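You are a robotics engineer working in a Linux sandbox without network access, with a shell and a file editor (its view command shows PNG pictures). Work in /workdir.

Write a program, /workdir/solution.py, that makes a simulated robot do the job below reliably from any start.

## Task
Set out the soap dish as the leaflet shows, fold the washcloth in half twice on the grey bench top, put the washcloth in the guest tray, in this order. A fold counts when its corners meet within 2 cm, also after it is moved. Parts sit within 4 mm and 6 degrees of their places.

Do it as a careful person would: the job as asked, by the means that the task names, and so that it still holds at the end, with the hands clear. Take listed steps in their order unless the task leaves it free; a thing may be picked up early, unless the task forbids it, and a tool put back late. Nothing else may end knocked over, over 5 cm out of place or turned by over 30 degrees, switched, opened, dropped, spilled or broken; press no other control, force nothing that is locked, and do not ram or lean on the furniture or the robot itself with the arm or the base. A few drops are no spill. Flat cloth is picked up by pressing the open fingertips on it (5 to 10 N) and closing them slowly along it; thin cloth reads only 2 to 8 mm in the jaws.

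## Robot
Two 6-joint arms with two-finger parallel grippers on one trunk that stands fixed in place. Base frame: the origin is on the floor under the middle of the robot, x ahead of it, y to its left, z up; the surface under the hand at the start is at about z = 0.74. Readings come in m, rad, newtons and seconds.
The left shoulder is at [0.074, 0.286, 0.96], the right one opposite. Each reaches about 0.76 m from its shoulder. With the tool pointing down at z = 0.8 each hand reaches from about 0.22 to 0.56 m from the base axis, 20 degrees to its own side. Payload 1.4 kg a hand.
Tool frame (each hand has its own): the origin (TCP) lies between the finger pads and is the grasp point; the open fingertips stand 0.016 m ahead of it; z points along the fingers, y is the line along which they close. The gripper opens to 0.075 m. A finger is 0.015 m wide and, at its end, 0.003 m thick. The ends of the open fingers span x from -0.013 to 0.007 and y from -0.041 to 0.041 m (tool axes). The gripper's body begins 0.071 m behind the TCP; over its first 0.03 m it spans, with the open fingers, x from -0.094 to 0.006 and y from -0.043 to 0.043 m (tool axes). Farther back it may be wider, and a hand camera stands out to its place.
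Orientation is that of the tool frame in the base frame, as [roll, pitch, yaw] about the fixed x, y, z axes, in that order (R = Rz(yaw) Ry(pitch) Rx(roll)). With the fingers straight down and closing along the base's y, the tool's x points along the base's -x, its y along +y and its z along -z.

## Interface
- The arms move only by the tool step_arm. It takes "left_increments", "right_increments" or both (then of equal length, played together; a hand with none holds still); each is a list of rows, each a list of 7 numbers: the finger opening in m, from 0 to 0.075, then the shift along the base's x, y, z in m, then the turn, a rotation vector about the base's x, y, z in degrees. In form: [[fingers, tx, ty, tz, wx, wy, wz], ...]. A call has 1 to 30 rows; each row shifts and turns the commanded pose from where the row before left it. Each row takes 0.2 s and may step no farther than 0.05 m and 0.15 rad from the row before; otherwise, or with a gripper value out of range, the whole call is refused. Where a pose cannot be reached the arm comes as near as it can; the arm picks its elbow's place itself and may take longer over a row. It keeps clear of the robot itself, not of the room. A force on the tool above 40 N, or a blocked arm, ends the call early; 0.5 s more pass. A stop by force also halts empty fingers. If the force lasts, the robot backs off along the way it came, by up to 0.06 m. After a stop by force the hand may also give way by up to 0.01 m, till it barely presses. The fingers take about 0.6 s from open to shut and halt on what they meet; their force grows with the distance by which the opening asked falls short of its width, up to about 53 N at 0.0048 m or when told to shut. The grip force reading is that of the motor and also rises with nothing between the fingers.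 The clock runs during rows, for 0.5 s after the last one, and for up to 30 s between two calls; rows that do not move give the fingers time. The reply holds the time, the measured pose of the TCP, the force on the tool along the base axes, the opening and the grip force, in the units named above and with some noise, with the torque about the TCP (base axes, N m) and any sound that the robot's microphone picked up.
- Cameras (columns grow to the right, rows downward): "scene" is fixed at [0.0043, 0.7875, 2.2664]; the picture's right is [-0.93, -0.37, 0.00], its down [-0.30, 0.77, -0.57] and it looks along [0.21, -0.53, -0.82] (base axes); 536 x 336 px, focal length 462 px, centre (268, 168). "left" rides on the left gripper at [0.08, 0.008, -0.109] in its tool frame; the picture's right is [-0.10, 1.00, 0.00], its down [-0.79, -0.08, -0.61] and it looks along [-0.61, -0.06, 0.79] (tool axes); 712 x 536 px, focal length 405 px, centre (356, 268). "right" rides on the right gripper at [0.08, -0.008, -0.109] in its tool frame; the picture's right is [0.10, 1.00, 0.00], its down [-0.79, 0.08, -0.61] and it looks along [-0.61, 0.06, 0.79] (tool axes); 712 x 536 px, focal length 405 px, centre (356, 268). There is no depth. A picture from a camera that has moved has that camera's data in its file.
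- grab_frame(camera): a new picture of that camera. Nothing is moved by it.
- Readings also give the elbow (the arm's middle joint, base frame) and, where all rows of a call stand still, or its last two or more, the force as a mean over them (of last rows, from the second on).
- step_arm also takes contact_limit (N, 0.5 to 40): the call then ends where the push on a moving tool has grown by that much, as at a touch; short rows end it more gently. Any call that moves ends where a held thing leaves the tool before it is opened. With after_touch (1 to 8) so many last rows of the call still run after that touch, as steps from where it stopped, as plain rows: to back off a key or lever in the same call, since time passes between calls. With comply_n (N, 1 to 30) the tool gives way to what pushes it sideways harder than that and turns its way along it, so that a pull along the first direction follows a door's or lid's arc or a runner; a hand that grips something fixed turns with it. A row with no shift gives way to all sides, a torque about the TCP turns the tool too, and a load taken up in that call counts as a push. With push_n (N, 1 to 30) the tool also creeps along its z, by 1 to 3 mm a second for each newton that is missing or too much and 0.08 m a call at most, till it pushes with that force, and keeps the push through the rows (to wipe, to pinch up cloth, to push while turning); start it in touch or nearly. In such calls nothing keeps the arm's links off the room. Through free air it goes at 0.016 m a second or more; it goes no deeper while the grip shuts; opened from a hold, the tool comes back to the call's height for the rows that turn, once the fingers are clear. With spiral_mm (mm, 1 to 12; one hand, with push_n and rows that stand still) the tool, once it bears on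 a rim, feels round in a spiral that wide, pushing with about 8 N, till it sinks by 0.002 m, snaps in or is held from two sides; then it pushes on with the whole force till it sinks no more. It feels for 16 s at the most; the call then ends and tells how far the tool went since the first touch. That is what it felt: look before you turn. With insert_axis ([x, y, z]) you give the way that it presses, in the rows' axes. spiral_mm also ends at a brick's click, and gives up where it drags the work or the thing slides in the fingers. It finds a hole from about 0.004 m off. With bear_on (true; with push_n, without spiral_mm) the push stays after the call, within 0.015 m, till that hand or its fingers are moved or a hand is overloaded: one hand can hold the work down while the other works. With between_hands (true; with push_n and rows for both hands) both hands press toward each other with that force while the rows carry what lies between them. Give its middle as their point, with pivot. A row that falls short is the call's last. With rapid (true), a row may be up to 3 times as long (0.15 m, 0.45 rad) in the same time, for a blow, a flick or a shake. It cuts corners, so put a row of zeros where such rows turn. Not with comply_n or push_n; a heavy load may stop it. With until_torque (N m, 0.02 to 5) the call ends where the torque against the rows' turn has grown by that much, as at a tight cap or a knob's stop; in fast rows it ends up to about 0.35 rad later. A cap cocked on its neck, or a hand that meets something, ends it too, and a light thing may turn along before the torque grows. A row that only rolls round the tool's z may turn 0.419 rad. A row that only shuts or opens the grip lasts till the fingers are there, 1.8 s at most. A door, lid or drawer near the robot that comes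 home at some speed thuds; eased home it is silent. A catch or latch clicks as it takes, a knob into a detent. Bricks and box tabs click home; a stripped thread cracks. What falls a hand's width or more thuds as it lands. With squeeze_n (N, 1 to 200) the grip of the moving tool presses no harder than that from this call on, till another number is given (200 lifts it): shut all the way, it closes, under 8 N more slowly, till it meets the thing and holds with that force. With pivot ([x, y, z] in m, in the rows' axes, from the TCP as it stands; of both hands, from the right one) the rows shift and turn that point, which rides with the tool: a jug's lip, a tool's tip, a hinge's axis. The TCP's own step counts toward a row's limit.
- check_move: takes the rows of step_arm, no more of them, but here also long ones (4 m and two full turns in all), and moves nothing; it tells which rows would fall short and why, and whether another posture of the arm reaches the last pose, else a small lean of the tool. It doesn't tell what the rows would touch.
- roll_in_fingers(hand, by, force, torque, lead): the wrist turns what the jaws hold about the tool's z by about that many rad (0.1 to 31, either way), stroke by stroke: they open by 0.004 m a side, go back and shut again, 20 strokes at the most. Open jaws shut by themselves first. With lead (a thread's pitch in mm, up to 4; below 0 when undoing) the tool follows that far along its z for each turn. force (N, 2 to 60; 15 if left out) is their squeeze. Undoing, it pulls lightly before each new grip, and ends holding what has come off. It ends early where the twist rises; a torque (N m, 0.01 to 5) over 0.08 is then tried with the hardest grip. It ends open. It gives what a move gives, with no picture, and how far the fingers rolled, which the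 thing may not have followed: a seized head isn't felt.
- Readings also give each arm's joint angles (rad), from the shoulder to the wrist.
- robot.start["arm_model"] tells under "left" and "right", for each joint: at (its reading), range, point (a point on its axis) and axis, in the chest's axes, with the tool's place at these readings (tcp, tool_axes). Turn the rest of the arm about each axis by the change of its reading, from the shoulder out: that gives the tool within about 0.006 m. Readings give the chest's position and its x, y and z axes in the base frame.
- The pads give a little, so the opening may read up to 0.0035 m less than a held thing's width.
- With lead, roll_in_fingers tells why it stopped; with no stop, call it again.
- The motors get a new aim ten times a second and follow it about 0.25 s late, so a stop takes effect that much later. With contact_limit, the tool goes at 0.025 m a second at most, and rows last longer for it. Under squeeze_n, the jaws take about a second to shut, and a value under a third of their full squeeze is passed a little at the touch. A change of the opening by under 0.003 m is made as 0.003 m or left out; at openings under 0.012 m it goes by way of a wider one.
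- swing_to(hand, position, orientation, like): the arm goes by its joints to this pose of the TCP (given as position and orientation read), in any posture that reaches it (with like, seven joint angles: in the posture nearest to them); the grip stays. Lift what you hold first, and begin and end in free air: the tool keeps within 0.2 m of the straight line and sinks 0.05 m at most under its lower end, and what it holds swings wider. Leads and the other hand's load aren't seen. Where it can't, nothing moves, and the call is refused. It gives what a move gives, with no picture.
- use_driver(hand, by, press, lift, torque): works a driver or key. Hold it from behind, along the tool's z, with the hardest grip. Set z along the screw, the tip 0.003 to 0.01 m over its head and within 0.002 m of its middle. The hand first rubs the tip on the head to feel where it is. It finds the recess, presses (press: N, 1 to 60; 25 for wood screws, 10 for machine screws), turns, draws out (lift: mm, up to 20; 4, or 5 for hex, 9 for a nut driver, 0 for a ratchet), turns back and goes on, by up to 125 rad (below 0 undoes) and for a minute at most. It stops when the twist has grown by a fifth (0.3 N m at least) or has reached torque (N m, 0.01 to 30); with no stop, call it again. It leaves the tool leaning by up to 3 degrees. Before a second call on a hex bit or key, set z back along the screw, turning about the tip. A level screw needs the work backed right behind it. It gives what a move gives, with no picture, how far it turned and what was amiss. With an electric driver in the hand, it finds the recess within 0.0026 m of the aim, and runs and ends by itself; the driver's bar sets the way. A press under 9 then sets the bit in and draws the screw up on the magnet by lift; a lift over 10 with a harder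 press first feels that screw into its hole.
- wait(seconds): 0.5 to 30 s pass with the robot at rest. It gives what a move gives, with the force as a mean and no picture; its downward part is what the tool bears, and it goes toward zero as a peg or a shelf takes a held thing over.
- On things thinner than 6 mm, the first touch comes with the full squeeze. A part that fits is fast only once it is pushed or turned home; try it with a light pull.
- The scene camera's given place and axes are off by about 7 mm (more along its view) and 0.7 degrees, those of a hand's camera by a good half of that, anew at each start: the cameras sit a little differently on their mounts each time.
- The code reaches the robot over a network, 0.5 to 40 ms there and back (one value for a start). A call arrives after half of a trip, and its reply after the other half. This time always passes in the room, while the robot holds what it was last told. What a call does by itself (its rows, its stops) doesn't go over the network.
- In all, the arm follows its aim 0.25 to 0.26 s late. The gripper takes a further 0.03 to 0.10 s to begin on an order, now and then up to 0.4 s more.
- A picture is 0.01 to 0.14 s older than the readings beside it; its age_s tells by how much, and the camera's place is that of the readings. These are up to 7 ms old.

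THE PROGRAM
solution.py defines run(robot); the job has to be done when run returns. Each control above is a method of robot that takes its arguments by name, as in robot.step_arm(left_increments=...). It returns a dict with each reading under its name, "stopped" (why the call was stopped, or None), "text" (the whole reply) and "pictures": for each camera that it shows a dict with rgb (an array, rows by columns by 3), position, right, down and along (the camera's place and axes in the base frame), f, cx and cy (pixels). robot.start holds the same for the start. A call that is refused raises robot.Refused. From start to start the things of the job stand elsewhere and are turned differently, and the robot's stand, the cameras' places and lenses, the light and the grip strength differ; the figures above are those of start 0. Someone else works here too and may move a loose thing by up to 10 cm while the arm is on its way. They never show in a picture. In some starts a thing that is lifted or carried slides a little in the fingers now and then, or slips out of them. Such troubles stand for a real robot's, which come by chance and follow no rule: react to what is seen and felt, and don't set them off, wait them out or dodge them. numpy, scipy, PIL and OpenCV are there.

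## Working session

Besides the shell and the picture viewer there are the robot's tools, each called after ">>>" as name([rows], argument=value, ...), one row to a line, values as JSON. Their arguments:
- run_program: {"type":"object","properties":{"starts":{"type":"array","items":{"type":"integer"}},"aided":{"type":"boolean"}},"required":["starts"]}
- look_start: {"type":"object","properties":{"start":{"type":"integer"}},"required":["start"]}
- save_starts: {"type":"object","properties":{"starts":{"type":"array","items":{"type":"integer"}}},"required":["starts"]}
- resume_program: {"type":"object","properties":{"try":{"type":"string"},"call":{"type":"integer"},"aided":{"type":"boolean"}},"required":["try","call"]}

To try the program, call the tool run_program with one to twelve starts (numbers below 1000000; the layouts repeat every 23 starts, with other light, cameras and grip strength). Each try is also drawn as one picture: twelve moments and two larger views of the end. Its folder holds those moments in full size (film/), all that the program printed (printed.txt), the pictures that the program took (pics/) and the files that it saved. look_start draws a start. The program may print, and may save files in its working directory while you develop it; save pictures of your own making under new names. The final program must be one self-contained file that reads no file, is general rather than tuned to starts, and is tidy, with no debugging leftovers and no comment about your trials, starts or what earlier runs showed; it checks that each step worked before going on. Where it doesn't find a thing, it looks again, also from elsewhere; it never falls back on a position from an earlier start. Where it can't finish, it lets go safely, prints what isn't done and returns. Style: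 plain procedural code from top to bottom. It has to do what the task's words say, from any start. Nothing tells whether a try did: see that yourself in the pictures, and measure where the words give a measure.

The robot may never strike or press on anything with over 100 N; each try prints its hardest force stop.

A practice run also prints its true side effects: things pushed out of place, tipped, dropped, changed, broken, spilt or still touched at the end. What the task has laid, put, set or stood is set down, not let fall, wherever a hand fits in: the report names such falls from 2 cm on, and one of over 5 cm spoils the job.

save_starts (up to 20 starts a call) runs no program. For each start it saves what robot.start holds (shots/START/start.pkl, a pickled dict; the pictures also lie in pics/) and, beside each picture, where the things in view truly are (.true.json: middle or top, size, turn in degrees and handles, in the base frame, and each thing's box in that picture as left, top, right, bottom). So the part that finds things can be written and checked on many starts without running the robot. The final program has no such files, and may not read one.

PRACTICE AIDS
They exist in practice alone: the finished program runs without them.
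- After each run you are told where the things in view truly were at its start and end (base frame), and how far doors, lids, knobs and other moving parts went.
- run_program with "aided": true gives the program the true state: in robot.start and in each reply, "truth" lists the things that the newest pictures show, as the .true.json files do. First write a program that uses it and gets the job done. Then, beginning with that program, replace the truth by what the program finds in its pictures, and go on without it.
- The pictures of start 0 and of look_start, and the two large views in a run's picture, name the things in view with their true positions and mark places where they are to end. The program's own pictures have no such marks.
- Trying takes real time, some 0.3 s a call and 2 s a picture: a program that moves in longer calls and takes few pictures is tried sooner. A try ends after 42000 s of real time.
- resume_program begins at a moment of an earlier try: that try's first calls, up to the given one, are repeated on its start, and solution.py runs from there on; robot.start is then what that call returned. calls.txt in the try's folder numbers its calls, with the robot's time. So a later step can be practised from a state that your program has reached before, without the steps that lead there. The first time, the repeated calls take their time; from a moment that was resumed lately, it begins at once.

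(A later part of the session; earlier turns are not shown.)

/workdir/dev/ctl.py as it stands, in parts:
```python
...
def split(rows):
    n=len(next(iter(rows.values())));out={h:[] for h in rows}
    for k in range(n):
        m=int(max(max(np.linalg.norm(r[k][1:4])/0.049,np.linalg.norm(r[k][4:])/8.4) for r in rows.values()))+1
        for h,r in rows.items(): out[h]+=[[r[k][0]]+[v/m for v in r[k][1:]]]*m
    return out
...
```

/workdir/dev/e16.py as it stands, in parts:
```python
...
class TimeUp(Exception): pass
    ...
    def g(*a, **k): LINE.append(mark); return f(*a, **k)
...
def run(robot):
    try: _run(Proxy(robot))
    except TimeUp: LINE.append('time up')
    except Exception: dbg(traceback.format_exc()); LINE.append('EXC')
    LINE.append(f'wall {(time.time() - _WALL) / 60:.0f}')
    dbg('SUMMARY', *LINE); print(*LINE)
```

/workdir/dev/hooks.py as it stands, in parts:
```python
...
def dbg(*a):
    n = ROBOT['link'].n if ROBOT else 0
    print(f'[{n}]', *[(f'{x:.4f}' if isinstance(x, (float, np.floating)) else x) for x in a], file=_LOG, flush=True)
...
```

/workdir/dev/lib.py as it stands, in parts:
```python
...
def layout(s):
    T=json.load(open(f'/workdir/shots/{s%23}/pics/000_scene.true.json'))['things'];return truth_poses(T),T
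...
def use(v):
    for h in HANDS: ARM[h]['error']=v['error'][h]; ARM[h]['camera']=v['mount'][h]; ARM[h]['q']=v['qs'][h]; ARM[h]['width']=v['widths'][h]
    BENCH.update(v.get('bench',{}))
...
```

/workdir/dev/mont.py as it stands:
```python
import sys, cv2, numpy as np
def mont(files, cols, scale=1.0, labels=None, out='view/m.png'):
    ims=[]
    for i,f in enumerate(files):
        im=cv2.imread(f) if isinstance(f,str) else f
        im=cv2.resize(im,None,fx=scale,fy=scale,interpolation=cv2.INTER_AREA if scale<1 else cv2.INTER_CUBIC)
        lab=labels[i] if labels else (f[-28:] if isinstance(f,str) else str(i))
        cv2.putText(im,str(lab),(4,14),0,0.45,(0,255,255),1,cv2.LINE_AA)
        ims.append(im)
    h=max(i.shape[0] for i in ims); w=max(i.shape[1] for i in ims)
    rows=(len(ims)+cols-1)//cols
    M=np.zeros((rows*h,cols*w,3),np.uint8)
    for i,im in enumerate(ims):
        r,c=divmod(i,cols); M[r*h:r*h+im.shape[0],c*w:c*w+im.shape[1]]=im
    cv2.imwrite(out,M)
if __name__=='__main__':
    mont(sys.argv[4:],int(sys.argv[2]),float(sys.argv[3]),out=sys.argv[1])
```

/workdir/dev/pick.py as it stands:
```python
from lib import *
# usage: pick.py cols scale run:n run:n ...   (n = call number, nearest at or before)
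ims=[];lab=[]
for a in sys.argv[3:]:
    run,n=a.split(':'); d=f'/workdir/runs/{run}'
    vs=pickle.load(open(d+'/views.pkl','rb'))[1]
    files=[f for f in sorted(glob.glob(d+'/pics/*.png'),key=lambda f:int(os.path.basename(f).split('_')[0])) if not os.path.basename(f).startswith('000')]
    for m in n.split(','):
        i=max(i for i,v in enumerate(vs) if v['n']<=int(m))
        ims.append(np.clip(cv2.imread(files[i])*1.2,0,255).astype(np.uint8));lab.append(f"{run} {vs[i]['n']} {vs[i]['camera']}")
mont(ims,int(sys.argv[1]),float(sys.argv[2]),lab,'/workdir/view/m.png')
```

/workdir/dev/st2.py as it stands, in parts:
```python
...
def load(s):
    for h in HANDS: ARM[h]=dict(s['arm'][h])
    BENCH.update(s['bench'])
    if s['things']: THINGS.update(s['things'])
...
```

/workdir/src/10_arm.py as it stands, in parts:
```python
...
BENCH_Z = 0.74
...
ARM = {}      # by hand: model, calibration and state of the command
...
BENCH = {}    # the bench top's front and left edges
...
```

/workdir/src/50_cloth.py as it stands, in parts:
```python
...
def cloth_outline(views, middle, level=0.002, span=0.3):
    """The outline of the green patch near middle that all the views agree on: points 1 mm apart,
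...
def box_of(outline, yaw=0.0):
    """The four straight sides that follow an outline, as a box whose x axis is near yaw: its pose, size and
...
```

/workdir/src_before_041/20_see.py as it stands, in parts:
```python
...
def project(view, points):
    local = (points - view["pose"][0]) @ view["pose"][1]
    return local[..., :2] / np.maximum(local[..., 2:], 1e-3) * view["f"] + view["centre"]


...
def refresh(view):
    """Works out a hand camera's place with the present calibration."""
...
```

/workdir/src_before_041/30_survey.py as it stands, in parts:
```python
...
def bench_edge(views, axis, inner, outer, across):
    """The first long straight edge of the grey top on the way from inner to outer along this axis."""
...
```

View /workdir/view/m.png

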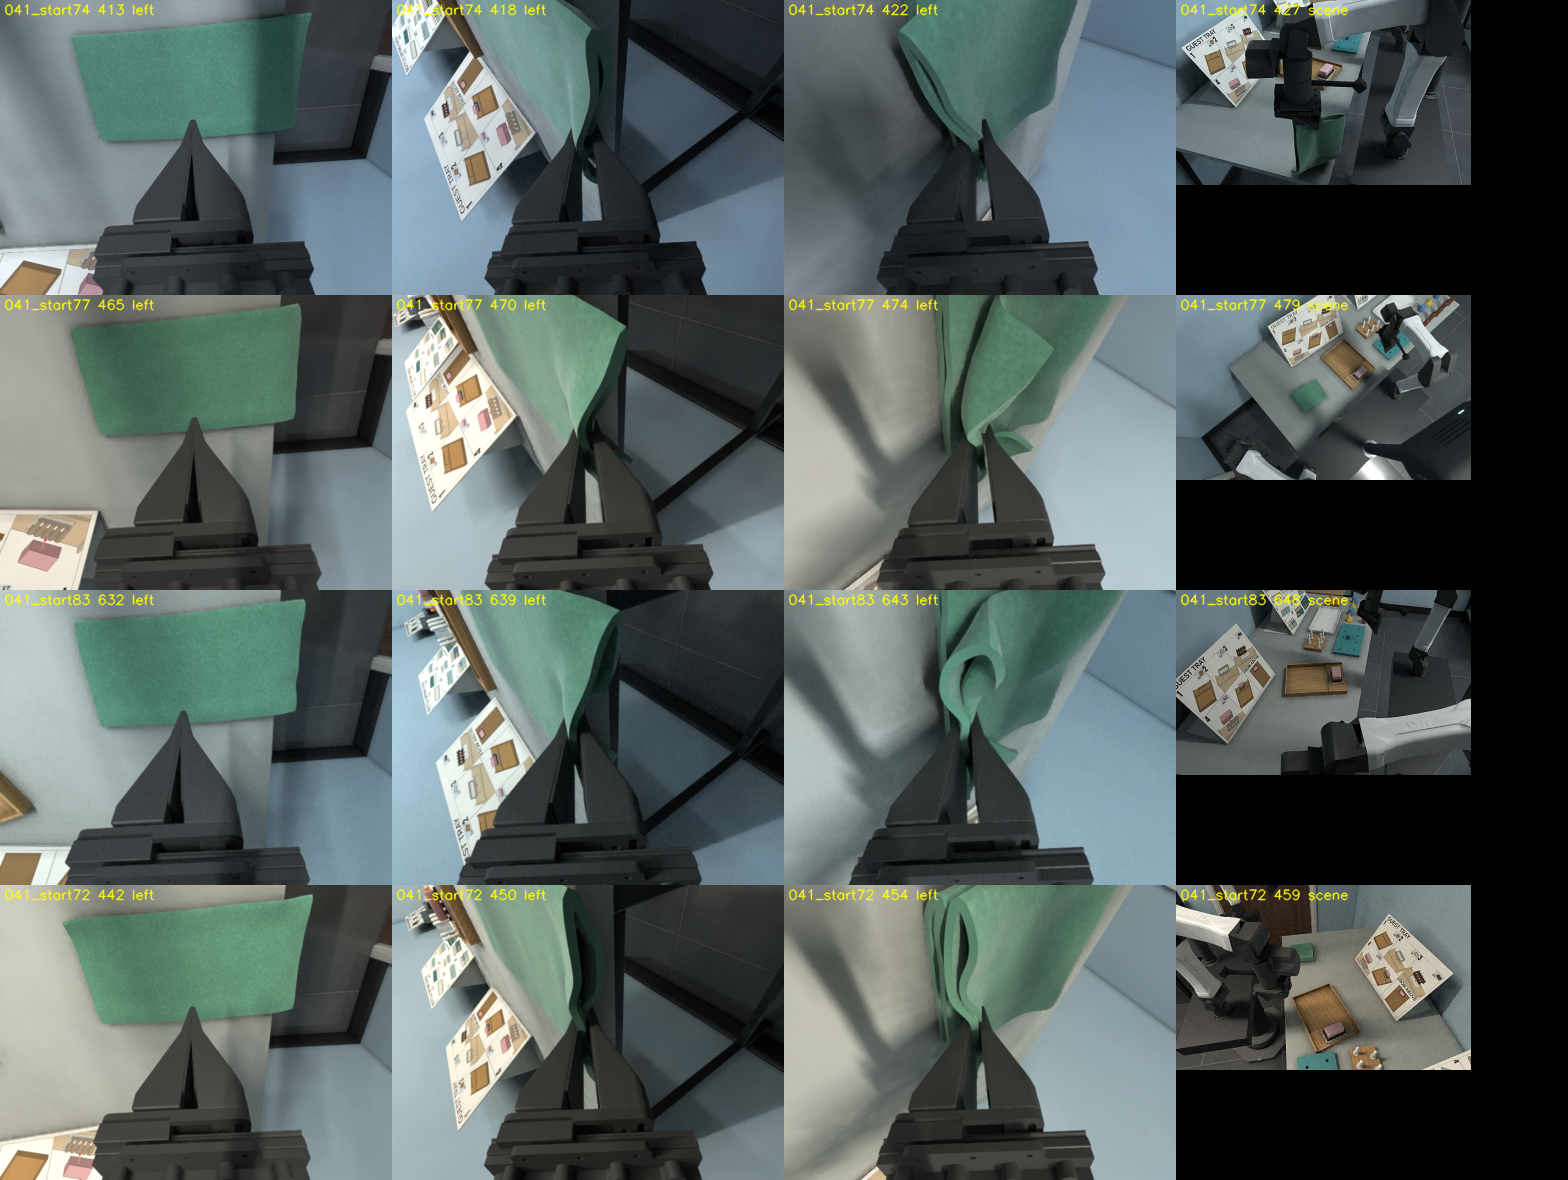

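```bash
cd /workdir; sed -n 60,183p src/30_survey.py; cat dev/lib.py
```

```text
    sure = is_calibrated(view["camera"])
    spread = np.r_[0.01, 0.01, 0.004, DEG, DEG, 5 * DEG] * (1 if sure else [2, 2, 4, 4, 4, 1])
    starts = [guess] + [turned_like(pose, guess) for pose in candidates([view], name, 2, guess[0], radius, guess[0][2])]
    if name == "tray" and name not in THINGS:
        starts += [compose(pose, flat_pose(0, 0, 0, np.pi)) for pose in starts]
    search = 0.02 if name == "tray" and not sure else 0.007
    others = {other: pose for other, pose in THINGS.items() if other not in (name, "tray")
              and np.linalg.norm(pose[0] - guess[0]) > 0.04}
    return best_fit(view, name, starts, spread, search, others, least_share(name, guess[0]), 150 if name == "tray" else 30)


def sight(hand, name, guess, distance, *angles, **options):
    """Goes to look at a thing on the bench, and notes it if it is there."""
    view = go_look(hand, guess[0] + 0.01 * UP, distance, *angles, **options)
    found = measure(view, name, guess, 0.07)
    if found:
        note_sight(view, name, found)
    return found and view


def overview(hand, shift=0.0):
    """Pictures of this hand's half of the work place."""
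    side = 1 if hand == "left" else -1
    views = [go_look(hand, np.array([x, side * y, BENCH_Z]), distance, swing * side + shift, lean, above=14 * DEG, floor=0.89)
             for x, y, distance, swing, lean in ((0.27, 0.15, 0.33, -0.3, -0.4), (0.50, 0.26, 0.43, 0.0, 0.0),
                                                 (0.55, 0.0, 0.45, 0.2, 0.1))]
    return [view for view in views if view]


def confirm(name, guess):
    """Whether the thing stands on the bench top at the guess, in two pictures from different sides."""
    if name != "tray" and on_wood(guess[0]):
        return False
    hand = "right" if name == "tray" else nearest_hand(guess[0])
    distance, floor = (0.32, 0.85) if name == "tray" else (0.23, 0.82)
    known = THINGS.pop(name, None), MARKS.pop(name, None), len(SIGHTS)
    if known[1] and apart(known[0], guess) < 0.01:
        THINGS[name], MARKS[name] = known[:2]
    if sight(hand, name, guess, distance, -20 * DEG, floor=floor):
        mark = MARKS[name]
        for swing in (40 * DEG, -55 * DEG):
            if sight(hand, name, THINGS[name], distance, swing, floor=floor) and MARKS[name] is mark:
                return True
    del SIGHTS[known[2]:]
    THINGS.pop(name, None)
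    MARKS.pop(name, None)
    return False


def find(name, views=()):
    """Looks for a thing on the bench: where it was, in these views, then in new ones from elsewhere."""
    if name in THINGS and confirm(name, levelled(THINGS[name], BENCH_Z)):
        return True
    for shift in (None, 0.0, 0.6, -0.6):
        if shift is not None:
            views = overview("left", shift) + overview("right", shift) + [look("scene")]
        for guess in candidates(views, name, 4) if views else []:
            if confirm(name, guess):
                return True
    return False


def bench_edge(views, axis, inner, outer, across):
    """The first long straight edge of the grey top on the way from inner to outer along this axis."""
    along = np.arange(inner, outer, np.sign(outer - inner) * CELL)
    grid = np.stack(np.meshgrid(along, np.arange(*across, CELL), indexing="ij"), -1)[..., ::1 - 2 * axis]
    total, weight = 0.0, 15.0
    for view in views:
        light, shown = from_above(view, view["log"], BENCH_Z, grid)
        grey = from_above(view, colourful(view), BENCH_Z, grid)[0] < 0.12
        shown = (shown[4:] > 0) & (shown[:-4] > 0) & grey[:-4]
        step = np.clip((light[4:] - light[:-4]) / 0.2, -1, 1) * shown[..., None]
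        total, weight = total + abs(step.sum(1)).max(1), weight + shown.sum(1)
    score = ndimage.gaussian_filter1d(total / weight, 1.5)
    peaks = (score == ndimage.maximum_filter1d(score, 15)) & (score > 0.65 * score.max())
    dbg("edge", axis, along[2:-2][peaks], score[peaks], score[:max(1, peaks.argmax() - 8)].max())
    return along[2 + peaks.argmax()]


def beside(name):
    """For each cell of the grid, about how far it lies outside a thing."""
    position, axes = THINGS[name]
    return (abs((GRID - position[:2]) @ axes[:2, :2]) - SHAPES[name]["size"][:2] / 2).max(2)


def map_bench(views):
    """Notes the bench top's edges, and the cells on which something coloured other than the known things lies."""
    total, weight = 0.0, 0.01
    for view in views:
        colour, shown = from_above(refresh(view), colourful(view), BENCH_Z + 0.005)
        total, weight = total + shown * (colour > 0.15), weight + shown
    BENCH["taken"] = (total / weight > 0.6) & (np.min([beside(name) for name in THINGS], axis=0) > 0.015)
    BENCH["front"] = bench_edge(views, 0, 0.38, 0.12, (-0.45, 0.2))
    BENCH["left"] = bench_edge(views, 1, 0.15, 0.55, (BENCH["front"] + 0.02, 0.75))


def survey():
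    """Calibrates the cameras and arms on the tray and the parts, and finds the bench top's edges."""
    views = {hand: overview(hand) for hand in HANDS}
    park("right")
    scene = look("scene")
    for hand in HANDS:
        calibrate_camera(hand, views[hand])
    if not find("tray", [refresh(view) for view in views["left"] + views["right"]] + [scene]):
        return False
    for hand, stands in (("right", ((0.30, 45, 10, 12), (0.26, 0, 10, -15), (0.28, -50, 0, 0), (0.33, -40, -25, 12))),
                         ("left", ((0.42, 0, -20, 0), (0.36, 25, -10, 12), (0.34, -35, -10, -12), (0.28, -10, 0, 0)))):
        for distance, *angles in stands:
            view = sight(hand, "tray", THINGS["tray"], distance, *np.array(angles) * DEG, floor=0.88 if hand == "left" else 0.85)
            views[hand] += [view] if view else []
    for hand in HANDS:
        calibrate_camera(hand, views[hand])
    calibrate()
    views = views["left"] + views["right"]
    map_bench(views)
    for name in PARTS:
        if not find(name, [refresh(view) for view in views] + [scene]):
            return False
    for hand in HANDS:
        for name in PARTS:
            if hand != nearest_hand(THINGS[name][0]):
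                sight(hand, name, THINGS[name], 0.25, floor=0.85)
    map_bench(views)
    return True
import glob,pickle,sys,json,os
for _f in sorted(glob.glob('/workdir/src/*.py')): exec(compile(open(_f).read(),_f,'exec'))
np.set_printoptions(precision=4,suppress=True,linewidth=200)
from mont import mont
class Fake:
    def __init__(s,st): s.start=st
def shot(s): return pickle.load(open(f'/workdir/shots/{s}/start.pkl','rb'))
NAMES={'tray':'guest tray','dish':'soap dish','rest':'slatted soap rest','soap':'soap bar'}
def truth_poses(things):
    o={}
    for n,m in NAMES.items():
        for t in things:
            if t['name']==m and 'centre' in t: o[n]=flat_pose(*t['centre'][:2],t['foot_top_z'][0],t['yaw']*DEG)
    return o
def layout(s):
    T=json.load(open(f'/workdir/shots/{s%23}/pics/000_scene.true.json'))['things'];return truth_poses(T),T
def overlay(view,items,im=None,zoom=1):
    im=cv2.resize(view['rgb'][...,::-1],None,fx=zoom,fy=zoom,interpolation=cv2.INTER_CUBIC) if im is None else im
    for name,pose,col in items:
        P,_,_=visible_edges(view,name,pose,{})
        for u in (project(view,P)+0.5)*zoom-0.5: cv2.circle(im,(int(round(u[0])),int(round(u[1]))),0 if zoom<2 else 1,col,-1)
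    return im
def dbg(*a): print(*[(f'{x:.4f}' if isinstance(x,(float,np.floating)) else x) for x in a])
def checkpoint(n): pass
def ps(p): return f'({p[0][0]:.4f} {p[0][1]:.4f} {p[0][2]:.4f} | {yaw_of(p[1])/DEG:.1f})'
def load_run(run,fresh=True):
    d=f'/workdir/runs/{run}'
    arm,vs=pickle.load(open(d+'/views.pkl','rb'))
    ARM.clear();ARM.update(arm);THINGS.clear();MARKS.clear();SIGHTS.clear()
    files=[f for f in sorted(glob.glob(d+'/pics/*.png'),key=lambda f:int(os.path.basename(f).split('_')[0])) if not os.path.basename(f).startswith('000')]
    out=[]
    for v,f in zip(vs,files):
        assert f.endswith(v['camera']+'.png'),(f,v['camera'])
        rgb=cv2.imread(f)[...,::-1].copy()
        w=dict(v,rgb=rgb,file=f,log=np.log(cv2.GaussianBlur(rgb.astype(np.float32),(0,0),0.8)+6))
        w['true']=truth_poses(list(v['truth'].values()))
        if v['camera'] in HANDS:
            h=v['camera']; ARM[h]['error']=v['error'][h]; ARM[h]['camera']=v['mount'][h]; refresh(w)
        else: w['blind']=np.zeros(rgb.shape[:2],bool)
        out.append(w)
    return out
def use(v):
    for h in HANDS: ARM[h]['error']=v['error'][h]; ARM[h]['camera']=v['mount'][h]; ARM[h]['q']=v['qs'][h]; ARM[h]['width']=v['widths'][h]
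    BENCH.update(v.get('bench',{}))
def true_lie(n): return ''
```

```bash
cd /workdir; cat > dev/f3.py <<'EOF'
import re,glob,sys,pickle,numpy as np
L=pickle.load(open('/workdir/dev/layouts.pkl','rb'))
for d in sorted(glob.glob('/workdir/runs/032_start*'))+sorted(glob.glob('/workdir/runs/04[1-9]_start*')):
    t=open(d+'/dbg.txt').read().split('\n'); k=int(d.split('start')[1])%23
    left=L[k]['grey bench top top']['top'][1]+0.75
    try: B=pickle.load(open(d+'/state_survey.pkl','rb'))[4]
    except: continue
    print(d[-11:], f"edge err {1000*(B['left']-left):.0f} front {1000*(B['front']-L[k]['grey bench top top']['top'][0]+0.34):.0f}", end=' ')
    for i,l in enumerate(t):
        if 'CLOTH gripped' in l:
            box=[x for x in t[:i] if 'box near' in x or 'BOX' in x][-1]
            bc=np.array(eval(re.search(r'corners (\[\[.*\]\])',box)[1])); g=np.array(eval(re.search(r'(\[\[.*\]\])',l)[1])); w=l.split(' w ')[1].split(',')[0][1:]
            dn=[x for x in t[i:] if 'CLOTH down' in x][:1]; q=[x for x in t[i:] if 'CLOTH look 2' in x][:1]; b2=[x for x in t[i:] if 'BOX 2' in x][:1]
            if not q: continue
            dn=np.array(eval(re.search(r'(\[\[.*\]\])',dn[0])[1])); q=np.array(eval(re.search(r'(\[\[.*\]\])',q[0])[1]))
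            r=np.argsort(g[:,1]); lo=r[:2][np.argsort(g[r[:2],2])]; hi=r[2:][np.argsort(-g[r[2:],2])]; o=[*lo,*hi]
            print(f"| eR {bc[1,1]-g[lo,1].min():3d} eL {bc[2,1]-g[hi[0],1]:3d} over {g[hi[0],1]-1000*left:.0f} z {g[hi,2]} w {w} | down y {dn[o,1]-g[lo[0],1]} z {dn[hi,2]} | q y {q[o,1]-g[lo[0],1]} x {q[o,0]-q[o[0],0]} {re.search(r'size (.*) stray',b2[0])[1] if 'size' in b2[0] else ''} {re.search(r'stray (.*) corners',b2[0])[1] if 'size' in b2[0] else ''}", end='\n'+' '*30)
    print()
EOF
python3 dev/f3.py | grep -v "^ *$"
```

```text
032_start46 edge err 4 front -1 | eR  -4 eL  10 over 15 z [18 13] w 0.0044 | down y [-20 -20  -5  -3] z [38 38] | q y [-27 -26 -29 -21] x [0 3 5 1] [145. 139.] 5 gaps [1. 2. 7. 5.]
032_start47 edge err 8 front -9 | eR   1 eL  10 over 16 z [19  6] w 0.0062 | down y [-15  -8   1   9] z [48 47] | q y [-18 -12 -20  -7] x [0 6 5 9] [149. 137.] 6 gaps [2. 8. 6. 5.]
032_start48 edge err -2 front -5 | eR -12 eL   6 over 15 z [18 13] w 0.0046 | down y [-10 -10  -2   0] z [37 37] | q y [-14 -14 -22 -12] x [  0  -2 -18 -21] [139. 137.] 3 gaps [4. 3. 2. 4.]
032_start50 edge err 6 front -21 | eR  -4 eL  11 over 16 z [20 16] w 0.0046 | down y [-31 -34 -18 -18] z [31 34] | q y [-35 -39 -34 -26] x [ 0  9 14 10] [144. 141.] 7 gaps [2. 9. 5. 2.]
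032_start52 edge err 0 front -3 | eR  -8 eL   1 over 21 z [18 11] w 0.0047 | down y [-20 -18 -11  -6] z [39 37] | q y [-22 -21 -25 -15] x [0 2 2 1] [144. 138.] 3 gaps [5. 5. 4. 3.]
                              | eR  -2 eL   6 over 16 z [19 12] w 0.0045 | down y [-19 -14  -3   1] z [39 38] | q y [-19 -14 -21  -9] x [0 9 8 3] [143. 139.] 5 gaps [2. 6. 5. 6.]
032_start55 edge err 2 front -19 
032_start58 edge err 8 front 15 | eR  -2 eL  12 over 15 z [17 13] w 0.0045 | down y [-11 -14 -16 -13] z [31 32] | q y [-19 -22 -34 -26] x [ 0  0  4 -2] [145. 136.] 4 gaps [5. 3. 2. 3.]
032_start59 edge err 10 front -17 
032_start61 edge err 8 front -11 | eR   1 eL  15 over 15 z [18 13] w 0.0044 | down y [-10  -8   6  10] z [45 42] | q y [-10  -8 -12  -1] x [ 0  1  1 -3] [146. 138.] 7 gaps [ 1.  1. 10.  3.]
032_start63 edge err 4 front -19 | eR   4 eL  13 over 15 z [21 10] w 0.0042 | down y [-12  -5   3   8] z [44 45] | q y [-20 -13 -24 -11] x [ 0  2 -4  4] [146. 139.] 6 gaps [1. 7. 6. 4.]
032_start65 edge err 8 front -9 | eR   7 eL   8 over 22 z [20 11] w 0.0044 | down y [-8 -3 -6 -1] z [36 36] | q y [ -8  -3 -19  -7] x [ 0  5  3 12] [147. 134.] 10 gaps [ 1. 11.  3. 11.]
032_start68 edge err 8 front -23 | eR  -5 eL   9 over 21 z [25 16] w 0.0047 | down y [-15 -12 -25 -19] z [36 36] | q y [-15 -12 -39 -27] x [ 0  2 -4  3] [145. 143.] 11 gaps [ 4. 14.  5.  9.]
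041_start70 edge err 6 front -9 | eR  -3 eL   6 over 21 z [14 10] w 0.0045 | down y [-2 -7 -9  0] z [48 49] | q y [-12 -16 -32 -20] x [  0  -1  -7 -12] [140. 145.] 5 gaps [1. 3. 1. 7.]
041_start72 edge err 0 front -9 | eR  -3 eL  -1 over 26 z [15  8] w 0.0057 | down y [-9 -7 -8  4] z [48 54] | q y [ -9  -7 -22  -8] x [ 0  5  0 -2] [142. 138.] 4 gaps [4. 5. 2. 4.]
041_start74 edge err -2 front -17 | eR  -8 eL  -4 over 25 z [9 0] w 0.0088 | down y [-12 -17 -30 -19] z [31 37] | q y [237 218 244 243] x [  0   6 -26 -40] [156.  88.] 40 gaps [ 8. 12.  5. 12.]
041_start76 edge err -4 front 21 | eR  -8 eL  -7 over 28 z [15  8] w 0.006 | down y [-10 -10 -13  -4] z [36 36] | q y [-16 -15 -25 -14] x [0 1 5 1] [147. 137.] 3 gaps [4. 4. 2. 4.]
041_start77 edge err 10 front 17 | eR  -5 eL   1 over 34 z [ 10 -13] w 0.0064 | down y [-18 -19 -29  24] z [44 57] | q y [ -28  -34 -121 -110] x [  0  -2 -14  -8] [142. 180.] 5 gaps [1. 5. 7. 5.]
041_start79 edge err -2 front -13 | eR  -9 eL  -2 over 25 z [14  8] w 0.0056 | down y [ -7  -6 -12  -5] z [41 40] | q y [-15 -15 -31 -20] x [0 3 2 4] [148. 138.] 8 gaps [1. 6. 3. 1.]
041_start80 edge err 2 front -17 | eR  -9 eL  13 over 13 z [9 4] w 0.007 | down y [ -9 -14   3  -3] z [30 50] | q y [339 303 320 294] x [   0  -12 -112  -78]  
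041_start83 edge err 6 front -13 | eR  -3 eL   3 over 29 z [ 13 -20] w 0.0059 | down y [ -8 -12 -23  27] z [50 49] | q y [341 322 332 359] x [  0  10  -4 -35]  
041_start85 edge err -4 front -5 | eR -12 eL  -4 over 20 z [10  8] w 0.0044 | down y [-12 -20 -17  -9] z [28 41] | q y [-23 -31 -30 -27] x [  0  -5  -5 -10] [144. 138.] 5 gaps [4. 2. 8. 3.]
041_start87 edge err 6 front -19 | eR   3 eL   7 over 23 z [8 2] w 0.0041 | down y [-8 -9 -5 11] z [34 47] | q y [-15 -16 -18  -7] x [ 0  1 -5 -9] [140. 138.] 4 gaps [5. 1. 4. 3.]
041_start89 edge err 6 front 15 | eR  -4 eL   6 over 22 z [14 -8] w 0.0056 | down y [ -4 -11 -18   6] z [47 47] | q y [ -8 -15 -41 -41] x [  0  -7 -10 -12] [142. 148.] 4 gaps [3. 7. 4. 2.]Traceback (most recent call last):
  File "/workdir/dev/f3.py", line 5, in <module>
    left=L[k]['grey bench top top']['top'][1]+0.75
         ~~~~^^^^^^^^^^^^^^^^^^^^^^
KeyError: 'grey bench top top'
```

```bash
cd /workdir/dev; grep -n "def load_run" -A3 lib.py >/dev/null; cat > f4.py <<'EOF'
from lib import *
import re
def load_views(run, ns):
    d=f'/workdir/runs/{run}'
    arm,vs=pickle.load(open(d+'/views.pkl','rb'))
    ARM.clear();ARM.update(arm)
    files=[f for f in sorted(glob.glob(d+'/pics/*.png'),key=lambda f:int(os.path.basename(f).split('_')[0])) if not os.path.basename(f).startswith('000')]
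    out=[]
    for n in ns:
        i=max(i for i,v in enumerate(vs) if v['n']<=n and v['camera']=='left'); v=vs[i]
        rgb=cv2.imread(files[i])[...,::-1].copy()
        w=dict(v,rgb=rgb,log=np.log(cv2.GaussianBlur(rgb.astype(np.float32),(0,0),0.8)+6)); use(w); refresh(w); out.append(w)
    return out
if __name__=='__main__':
  ims=[];lab=[];rows=[]
  for d in sorted(glob.glob('/workdir/runs/032_start*'))+sorted(glob.glob('/workdir/runs/04[1-9]_start*')):
    t=open(d+'/dbg.txt').read().split('\n'); run=os.path.basename(d)
    for i,l in enumerate(t):
        if 'CLOTH gripped' in l:
            g=np.array(eval(re.search(r'(\[\[.*\]\])',l)[1])); n0=int(l[1:].split(']')[0])
            dn=[x for x in t[i:] if 'CLOTH down' in x][:1]; q=[x for x in t[i:] if 'CLOTH look 2' in x][:1]
            if not q: continue
            n=int(dn[0][1:].split(']')[0])
            dn=np.array(eval(re.search(r'(\[\[.*\]\])',dn[0])[1])); q=np.array(eval(re.search(r'(\[\[.*\]\])',q[0])[1]))
            r=np.argsort(g[:,1]); lo=r[:2][np.argsort(g[r[:2],2])]; hi=r[2:][np.argsort(-g[r[2:],2])]; o=[*lo,*hi]
            vg,v=load_views(run,[n0,n]); tip=v['hand'][0]
            ol=cloth_outline([v],tip+0.06*Y,0.003,0.15)
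            P=ol['points'][ol['sure']]-tip[:2]
            prof=[P[(abs(P[:,0]-x)<0.004)][:,1].min(initial=1)*1000 for x in (-0.075,-0.06,-0.045,-0.03,-0.015)]
            y=q[o,1]; off=(y[2]+y[3]-y[0]-y[1])/2
            print(run,'edge-tip',np.round(prof).astype(int),'true bottom-tip',np.round(dn[o[:2],1]-tip[1]*1000),'true top-tip',np.round(dn[o[2:],1]-tip[1]*1000),'grip depth',np.round(g[o[2:],1]-vg['hand'][0][1]*1000),'tipz',round((tip[2]-BENCH_Z)*1000),'off',off)
            im=v['rgb'][...,::-1].copy()
            for u in project(v,np.c_[ol['points'],np.full(len(ol['points']),0.743)][ol['sure']]): cv2.circle(im,(int(u[0]),int(u[1])),1,(0,0,255),-1)
            ims.append(im);lab.append(f'{run} {off}')
  mont(ims,6,0.37,lab,'/workdir/view/m.png')
EOF
python3 f4.py
```

```text
032_start46 edge-tip [1000  -14  -15  -16  -18] true bottom-tip [-26. -26.] true top-tip [-11.  -9.] grip depth [11.  8.] tipz 23 off 1.5
032_start47 edge-tip [1000  -16  -18  -19  -20] true bottom-tip [-29. -22.] true top-tip [-13.  -5.] grip depth [12.  9.] tipz 25 off 1.5
032_start48 edge-tip [1000  -18  -18  -17  -16] true bottom-tip [-12. -12.] true top-tip [-4. -2.] grip depth [13. 10.] tipz 23 off -3.0
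032_start50 edge-tip [1000  -12  -16  -18  -21] true bottom-tip [-31. -34.] true top-tip [-18. -18.] grip depth [8. 7.] tipz 21 off 7.0
032_start52 edge-tip [1000  -20  -21  -22  -23] true bottom-tip [-24. -22.] true top-tip [-15. -10.] grip depth [19. 13.] tipz 22 off 1.5
032_start52 edge-tip [1000  -20  -22  -24  -26] true bottom-tip [-29. -24.] true top-tip [-13.  -9.] grip depth [16. 11.] tipz 24 off 1.5
032_start58 edge-tip [ -7  -8  -9 -10 -10] true bottom-tip [-14. -17.] true top-tip [-19. -16.] grip depth [9. 8.] tipz 21 off -9.5
032_start61 edge-tip [1000  -21  -22  -22  -22] true bottom-tip [-28. -26.] true top-tip [-12.  -8.] grip depth [6. 4.] tipz 26 off 2.5
032_start63 edge-tip [-14 -15 -16 -17 -18] true bottom-tip [-24. -17.] true top-tip [-9. -4.] grip depth [9. 6.] tipz 23 off -1.0
032_start65 edge-tip [1000  -11  -12  -14  -15] true bottom-tip [-24. -19.] true top-tip [-22. -17.] grip depth [11.  8.] tipz 23 off -7.5
032_start68 edge-tip [1000  -10  -10   -8   -8] true bottom-tip [-14. -11.] true top-tip [-24. -18.] grip depth [13.  7.] tipz 23 off -19.5
041_start70 edge-tip [1000   -7   -8   -8   -9] true bottom-tip [ -9. -14.] true top-tip [-16.  -7.] grip depth [14. 16.] tipz 24 off -12.0
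041_start72 edge-tip [-16 -18 -18 -18 -18] true bottom-tip [-17. -15.] true top-tip [-16.  -4.] grip depth [21. 20.] tipz 25 off -7.0
041_start74 edge-tip [-16 -18 -18 -17 -15] true bottom-tip [ -8. -13.] true top-tip [-26. -15.] grip depth [25. 26.] tipz 23 off 16.0
041_start76 edge-tip [1000  -15  -16  -16  -16] true bottom-tip [-11. -11.] true top-tip [-14.  -5.] grip depth [26. 23.] tipz 22 off -4.0
041_start77 edge-tip [1000  -10  -10  -11  -12] true bottom-tip [-25. -26.] true top-tip [-36.  17.] grip depth [20. 14.] tipz 27 off -84.5
041_start79 edge-tip [1000   -9  -10  -11  -12] true bottom-tip [-9. -8.] true top-tip [-14.  -7.] grip depth [22. 20.] tipz 24 off -10.5
041_start80 edge-tip [1000  -14  -15  -16  -17] true bottom-tip [-14. -19.] true top-tip [-2. -8.] grip depth [ 7. 19.] tipz 26 off -14.0
041_start83 edge-tip [1000   -3   -5   -6   -8] true bottom-tip [-13. -17.] true top-tip [-28.  22.] grip depth [22.  6.] tipz 23 off 14.0
041_start85 edge-tip [-12 -13 -13 -14 -14] true bottom-tip [ -7. -15.] true top-tip [-12.  -4.] grip depth [20. 27.] tipz 22 off -1.5
041_start87 edge-tip [1000  -13  -14  -14  -14] true bottom-tip [-23. -24.] true top-tip [-20.  -4.] grip depth [11. 10.] tipz 24 off 3.0
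041_start89 edge-tip [1000    1   -8  -10   -9] true bottom-tip [ -5. -12.] true top-tip [-19.   5.] grip depth [15. 12.] tipz 20 off -29.5
```

View /workdir/view/m.png

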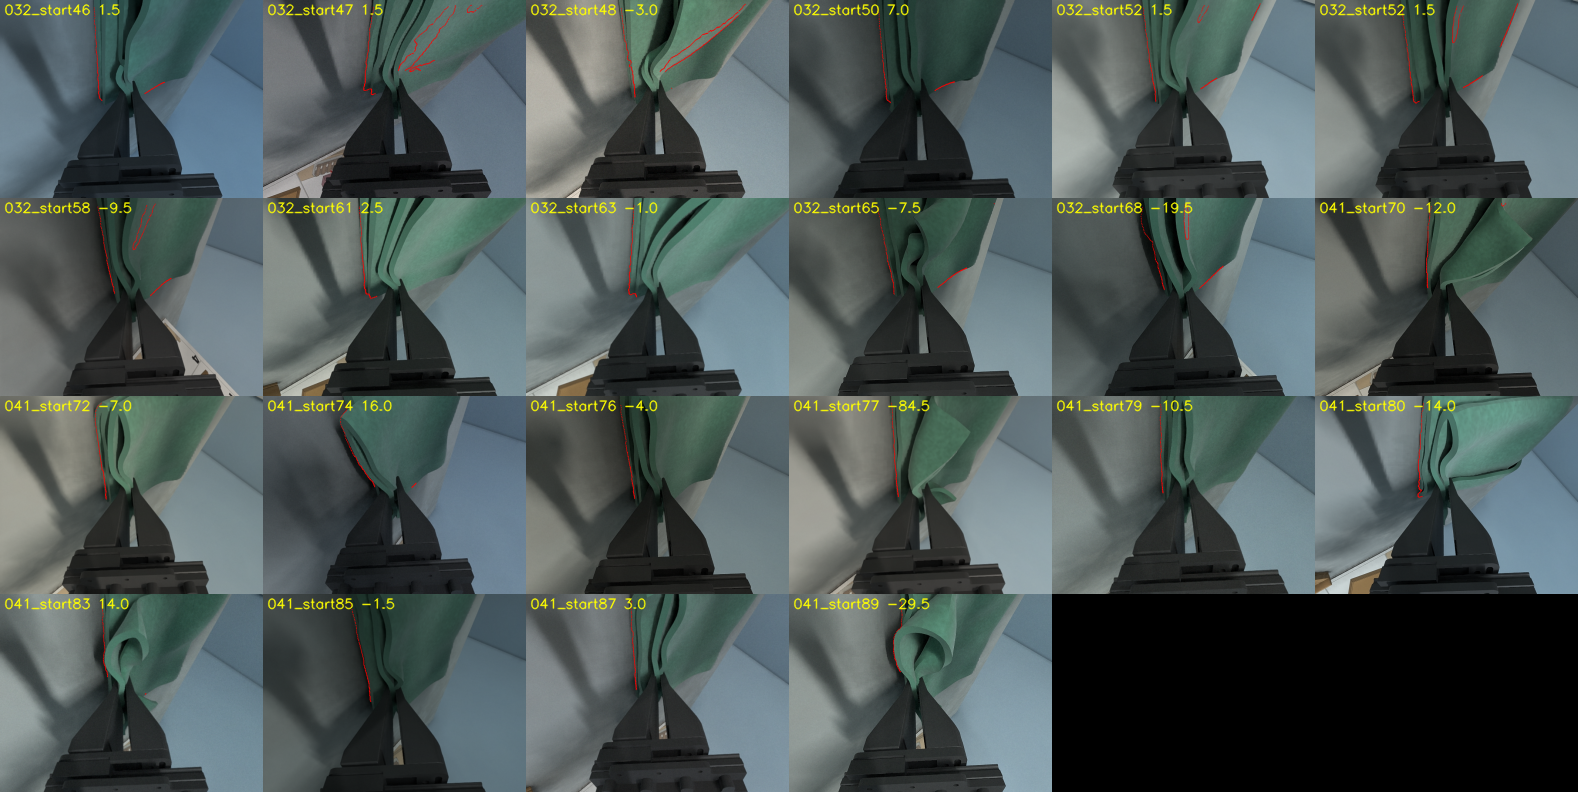

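```bash
cd /workdir; grep -h "on bench l\|under l" runs/041_start*/dbg.txt | cut -c1-90; grep -h overhang runs/041_start*/dbg.txt | tr '\n' ' '; echo; sed -n '/^\[99\]/,/^\[127\]/p' runs/041_start90/dbg.txt | cut -c1-200; cd dev; cat > f5.py <<'EOF'
from f4 import *
for d in sorted(glob.glob('/workdir/runs/032_start*'))+sorted(glob.glob('/workdir/runs/04[1-9]_start*')):
    t=open(d+'/dbg.txt').read().split('\n'); run=os.path.basename(d); k=int(run.split('start')[1])%23
    left=[x for x in layout(k)[1] if x['name']=='grey bench top'][0]['top'][1]+0.75
    ns=[int(l[1:].split(']')[0]) for l in t if 'overhang' in l]
    for n in ns[:4]:
        v,=load_views(run,[n]); c=np.array(v['truth']['washcloth']['own_corners'])
        ol=cloth_outline([v],c.mean(0),0.006); b=box_of(ol); far=b['corners'][2,0]
        _d=dbg; dbg=lambda *a:None
        import lib; lib.dbg=dbg
        e=lib.bench_edge([v],1,BENCH['left']-0.035,BENCH['left']+0.035,(far+0.015,far+0.1))
        end=b['corners'][[2,3],1].mean()
        print(run,n,f"true over {1000*(np.sort(c[:,1])[2:].mean()-left):.0f} survey {1000*(end-BENCH['left']):.0f} same view {1000*(end-e):.0f}  edge err {1000*(e-left):.0f} survey edge err {1000*(BENCH['left']-left):.0f}")
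EOF
python3 f5.py; python3 pick.py 4 0.5 041_start90:98,101,105,108,111,114,118,122 041_start83:474,478 041_start80:611,614
```

```text
[566] on bench l: along -0.1 across 1.1 z 5.2 tilt 1.24 yaw 0.1 w 60.2 | 
[568] under l: along 0.3 across -0.2 z 6.8 tilt 0.11 yaw 0.2 w 60.2 |  
[488] on bench l: along -0.9 across -1.4 z -1.5 tilt -0.25 yaw 0.2 w 59.5 | 
[490] under l: along 1.4 across 1.1 z 1.1 tilt 0.37 yaw -0.1 w 59.6 |  
[523] on bench l: along -2.7 across -5.5 z -1.5 tilt -0.46 yaw 0.2 w 59.3 | 
[525] under l: along -9.0 across -0.3 z 0.4 tilt 0.12 yaw -0.4 w 59.5 |  
[497] on bench l: along 0.1 across 0.4 z 2.6 tilt 0.08 yaw -0.1 w 60.1 | 
[499] under l: along 0.4 across 0.9 z 4.4 tilt 0.16 yaw 0.2 w 60.1 |  
[551] on bench l: along 0.2 across -0.6 z 1.5 tilt 0.12 yaw 0.4 w 60.3 | 
[553] under l: along -12.3 across 0.6 z 1.2 tilt -0.82 yaw -1.5 w 60.5 |  
[583] on bench l: along -1.6 across -1.8 z 4.3 tilt 0.50 yaw -0.6 w 59.3 | 
[585] under l: along 0.4 across 0.6 z 6.1 tilt 0.31 yaw -0.1 w 59.6 |  
[624] on bench l: along -0.4 across 1.4 z 5.0 tilt 0.70 yaw -0.0 w 59.9 | 
[626] under l: along 1.2 across 0.4 z 7.9 tilt 0.55 yaw 0.4 w 59.9 |  
[509] overhang -0.0984 0.2560 [520] overhang 0.0228 0.2560 [430] overhang -0.1347 0.3000 [442] overhang 0.0268 0.3000 [402] overhang -0.1262 0.3980 [413] overhang 0.0246 0.3980 [464] overhang -0.1393 0.3460 [474] overhang 0.0266 0.3460 [454] overhang -0.1459 0.3100 [465] overhang 0.0227 0.3100 [669] overhang -0.1485 0.3100 [439] overhang -0.1345 0.2980 [452] overhang 0.0269 0.2980 [631] overhang -0.0865 0.2520 [642] overhang 0.0239 0.2520 [623] overhang -0.1213 0.3060 [632] overhang 0.0241 0.3060 [497] overhang -0.0972 0.3460 [509] overhang 0.0245 0.3460 [516] overhang -0.1093 0.3060 [526] overhang 0.0253 0.3060 [572] overhang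 -0.1345 0.3060 [582] overhang 0.0235 0.3060 
[99] STOP stopped in row 19 (left hand): the held thing left the tool; the commanded pose is now the measured one ["left joints allow a turn about the tool's z of: [1.396, -2.793]"]
[108] fits dish left [(0.1, 88), (0.56, 68), (0.24, 89)]
[111] fits dish left [(0.59, 97), (0.68, 97), (0.34, 87)]
[111] plan dish [(0.5, 'right', 10, None)]
[116] fits dish right [(0.22, 88), (0.32, 88)]
[123] fits dish left [(0.59, 88), (0.49, 88), (0.2, 94)]
[126] fits dish left [(0.67, 97), (0.66, 97), (0.38, 89)]
[126] plan dish [(0.5, 'right', 10, None)]
[131] fits dish right [(0.36, 88), (0.24, 88)]
[138] fits dish left [(0.62, 88), (0.59, 88), (0.23, 96)]
[141] fits dish left [(0.66, 97), (0.58, 96), (0.26, 91)]
[141] plan dish [(0.5, 'right', 10, None)]
[146] fits dish right [(0.34, 88), (0.35, 88)]
[153] fits dish left [(0.64, 88), (0.62, 88), (0.37, 94)]
[156] fits dish left [(0.63, 95), (0.63, 95), (0.22, 92)]
[156] plan dish [(0.5, 'right', 10, None)]
[161] fits dish right [(0.41, 88), (0.32, 88)]
[168] fits dish left [(0.6, 88), (0.67, 88), (0.22, 95)]
[171] fits dish left [(0.7, 94), (0.7, 92), (0.22, 92)]
[171] plan dish [(0.5, 'right', 10, None)]
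[176] fits dish right [(0.27, 88), (0.28, 88)]
[183] fits dish left [(0.65, 88), (0.62, 88), (0.25, 95)]
[186] fits dish left [(0.63, 93), (0.66, 93), (0.23, 92)]
[186] plan dish [(0.5, 'right', 10, None)]
[191] fits dish right [(0.28, 88), (0.28, 88)]
[198] fits dish left [(0.7, 88), (0.6, 88), (0.24, 95)]
[201] fits dish left [(0.59, 95), (0.67, 95), (0.19, 93)]
[201] plan dish [(0.5, 'right', 10, None)]
[206] fits dish right [(0.3, 88), (0.26, 88)]
[214] fits dish left [(0.6, 88), (0.58, 88), (0.23, 95)]
[217] fits dish left [(0.66, 91), (0.68, 91), (0.23, 92)]
[217] plan dish [(0.5, 'right', 10, None)]
[222] fits dish right [(0.38, 88), (0.34, 88)]
[229] fits dish left [(0.6, 88), (0.61, 88), (0.19, 94)]
[233] fits dish left [(0.7, 92), (0.68, 92), (0.24, 92)]
[233] plan dish [(0.5, 'right', 10, None)]
[238] fits dish right [(0.28, 88), (0.26, 88)]
[245] fits dish left [(0.59, 88), (0.56, 88), (0.21, 96)]
[248] fits dish left [(0.69, 95), (0.66, 95), (0.13, 92)]
[248] plan dish [(0.5, 'right', 10, None)]
[253] fits dish right [(0.27, 88), (0.24, 88)]
[260] fits dish left [(0.65, 88), (0.67, 88), (0.25, 96)]
[263] fits dish left [(0.73, 91), (0.67, 91), (0.23, 92)]
[263] plan dish [(0.5, 'right', 10, None)]
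[268] fits dish right [(0.27, 88), (0.31, 88)]
[275] fits dish left [(0.66, 88), (0.67, 88), (0.22, 94)]
[278] fits dish left [(0.65, 95), (0.65, 94), (0.18, 93)]
[279] SUMMARY wall 27
032_start46 790 true over -129 survey -128 same view -131  edge err 7 survey edge err 4
032_start46 801 true over 17 survey 20 same view 21  edge err 3 survey edge err 4
032_start47 416 true over -90 survey -92 same view -95  edge err 11 survey edge err 8
032_start47 426 true over 16 survey 18 same view 23  edge err 3 survey edge err 8
032_start48 491 true over -111 survey -111 same view -94  edge err -19 survey edge err -2
032_start48 502 true over 20 survey 23 same view 22  edge err -1 survey edge err -2
032_start50 672 true over -196 survey -196 same view -165  edge err -25 survey edge err 6
032_start50 684 true over 15 survey 19 same view 18  edge err 7 survey edge err 6
032_start50 697 true over 18 survey 24 same view 23  edge err 7 survey edge err 6
032_start52 498 true over -155 survey -157 same view -154  edge err -3 survey edge err 0
032_start52 508 true over 20 survey 22 same view 23  edge err -1 survey edge err 0
032_start52 789 true over -156 survey -156 same view -125  edge err -31 survey edge err 0
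032_start52 801 true over 19 survey 23 same view 24  edge err -1 survey edge err 0
032_start55 406 true over -95 survey -97 same view -94  edge err -1 survey edge err 2
032_start55 418 true over 19 survey 21 same view 46  edge err -23 survey edge err 2
032_start55 428 true over 15 survey 16 same view 17  edge err 1 survey edge err 2
032_start55 441 true over 22 survey 22 same view 45  edge err -21 survey edge err 2
032_start58 434 true over -102 survey -104 same view -125  edge err 29 survey edge err 8
032_start58 444 true over 18 survey 20 same view 21  edge err 7 survey edge err 8
032_start61 450 true over -90 survey -92 same view -95  edge err 11 survey edge err 8
032_start61 460 true over 20 survey 22 same view 23  edge err 7 survey edge err 8
032_start63 513 true over -86 survey -85 same view -92  edge err 11 survey edge err 4
032_start63 522 true over 17 survey 23 same view 24  edge err 3 survey edge err 4
032_start65 443 true over -180 survey -185 same view -158  edge err -19 survey edge err 8
032_start65 453 true over 22 survey 25 same view 26  edge err 7 survey edge err 8
032_start68 433 true over -169 survey -171 same view -140  edge err -23 survey edge err 8
032_start68 443 true over 20 survey 23 same view 48  edge err -17 survey edge err 8
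032_start68 454 true over 12 survey 16 same view 47  edge err -23 survey edge err 8
032_start68 465 true over 21 survey 23 same view 48  edge err -17 survey edge err 8
041_start70 509 true over -99 survey -98 same view -95  edge err 3 survey edge err 6
041_start70 520 true over 24 survey 23 same view 26  edge err 3 survey edge err 6
041_start72 430 true over -132 survey -135 same view -146  edge err 11 survey edge err 0
041_start72 442 true over 24 survey 27 same view 28  edge err -1 survey edge err 0
041_start74 402 true over -122 survey -126 same view -113  edge err -15 survey edge err -2
041_start74 413 true over 24 survey 25 same view 56  edge err -33 survey edge err -2
041_start76 464 true over -138 survey -139 same view -134  edge err -9 survey edge err -4
041_start76 474 true over 24 survey 27 same view 28  edge err -5 survey edge err -4
041_start77 454 true over -144 survey -146 same view -143  edge err 7 survey edge err 10
041_start77 465 true over 25 survey 23 same view 24  edge err 9 survey edge err 10
041_start77 669 true over -148 survey -148 same view -145  edge err 7 survey edge err 10
041_start79 439 true over -133 survey -135 same view -136  edge err -1 survey edge err -2
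041_start79 452 true over 24 survey 27 same view 30  edge err -5 survey edge err -2
041_start80 631 true over -88 survey -86 same view -91  edge err 7 survey edge err 2
041_start80 642 true over 21 survey 24 same view 27  edge err -1 survey edge err 2
041_start83 623 true over -119 survey -121 same view -118  edge err 3 survey edge err 6
041_start83 632 true over 26 survey 24 same view 27  edge err 3 survey edge err 6
041_start85 497 true over -96 survey -97 same view -94  edge err -7 survey edge err -4
041_start85 509 true over 24 survey 24 same view 25  edge err -5 survey edge err -4
041_start87 516 true over -108 survey -109 same view -110  edge err 7 survey edge err 6
041_start87 526 true over 21 survey 25 same view 24  edge err 7 survey edge err 6
041_start89 572 true over -134 survey -134 same view -131  edge err 3 survey edge err 6
041_start89 582 true over 21 survey 24 same view 25  edge err 5 survey edge err 6
```

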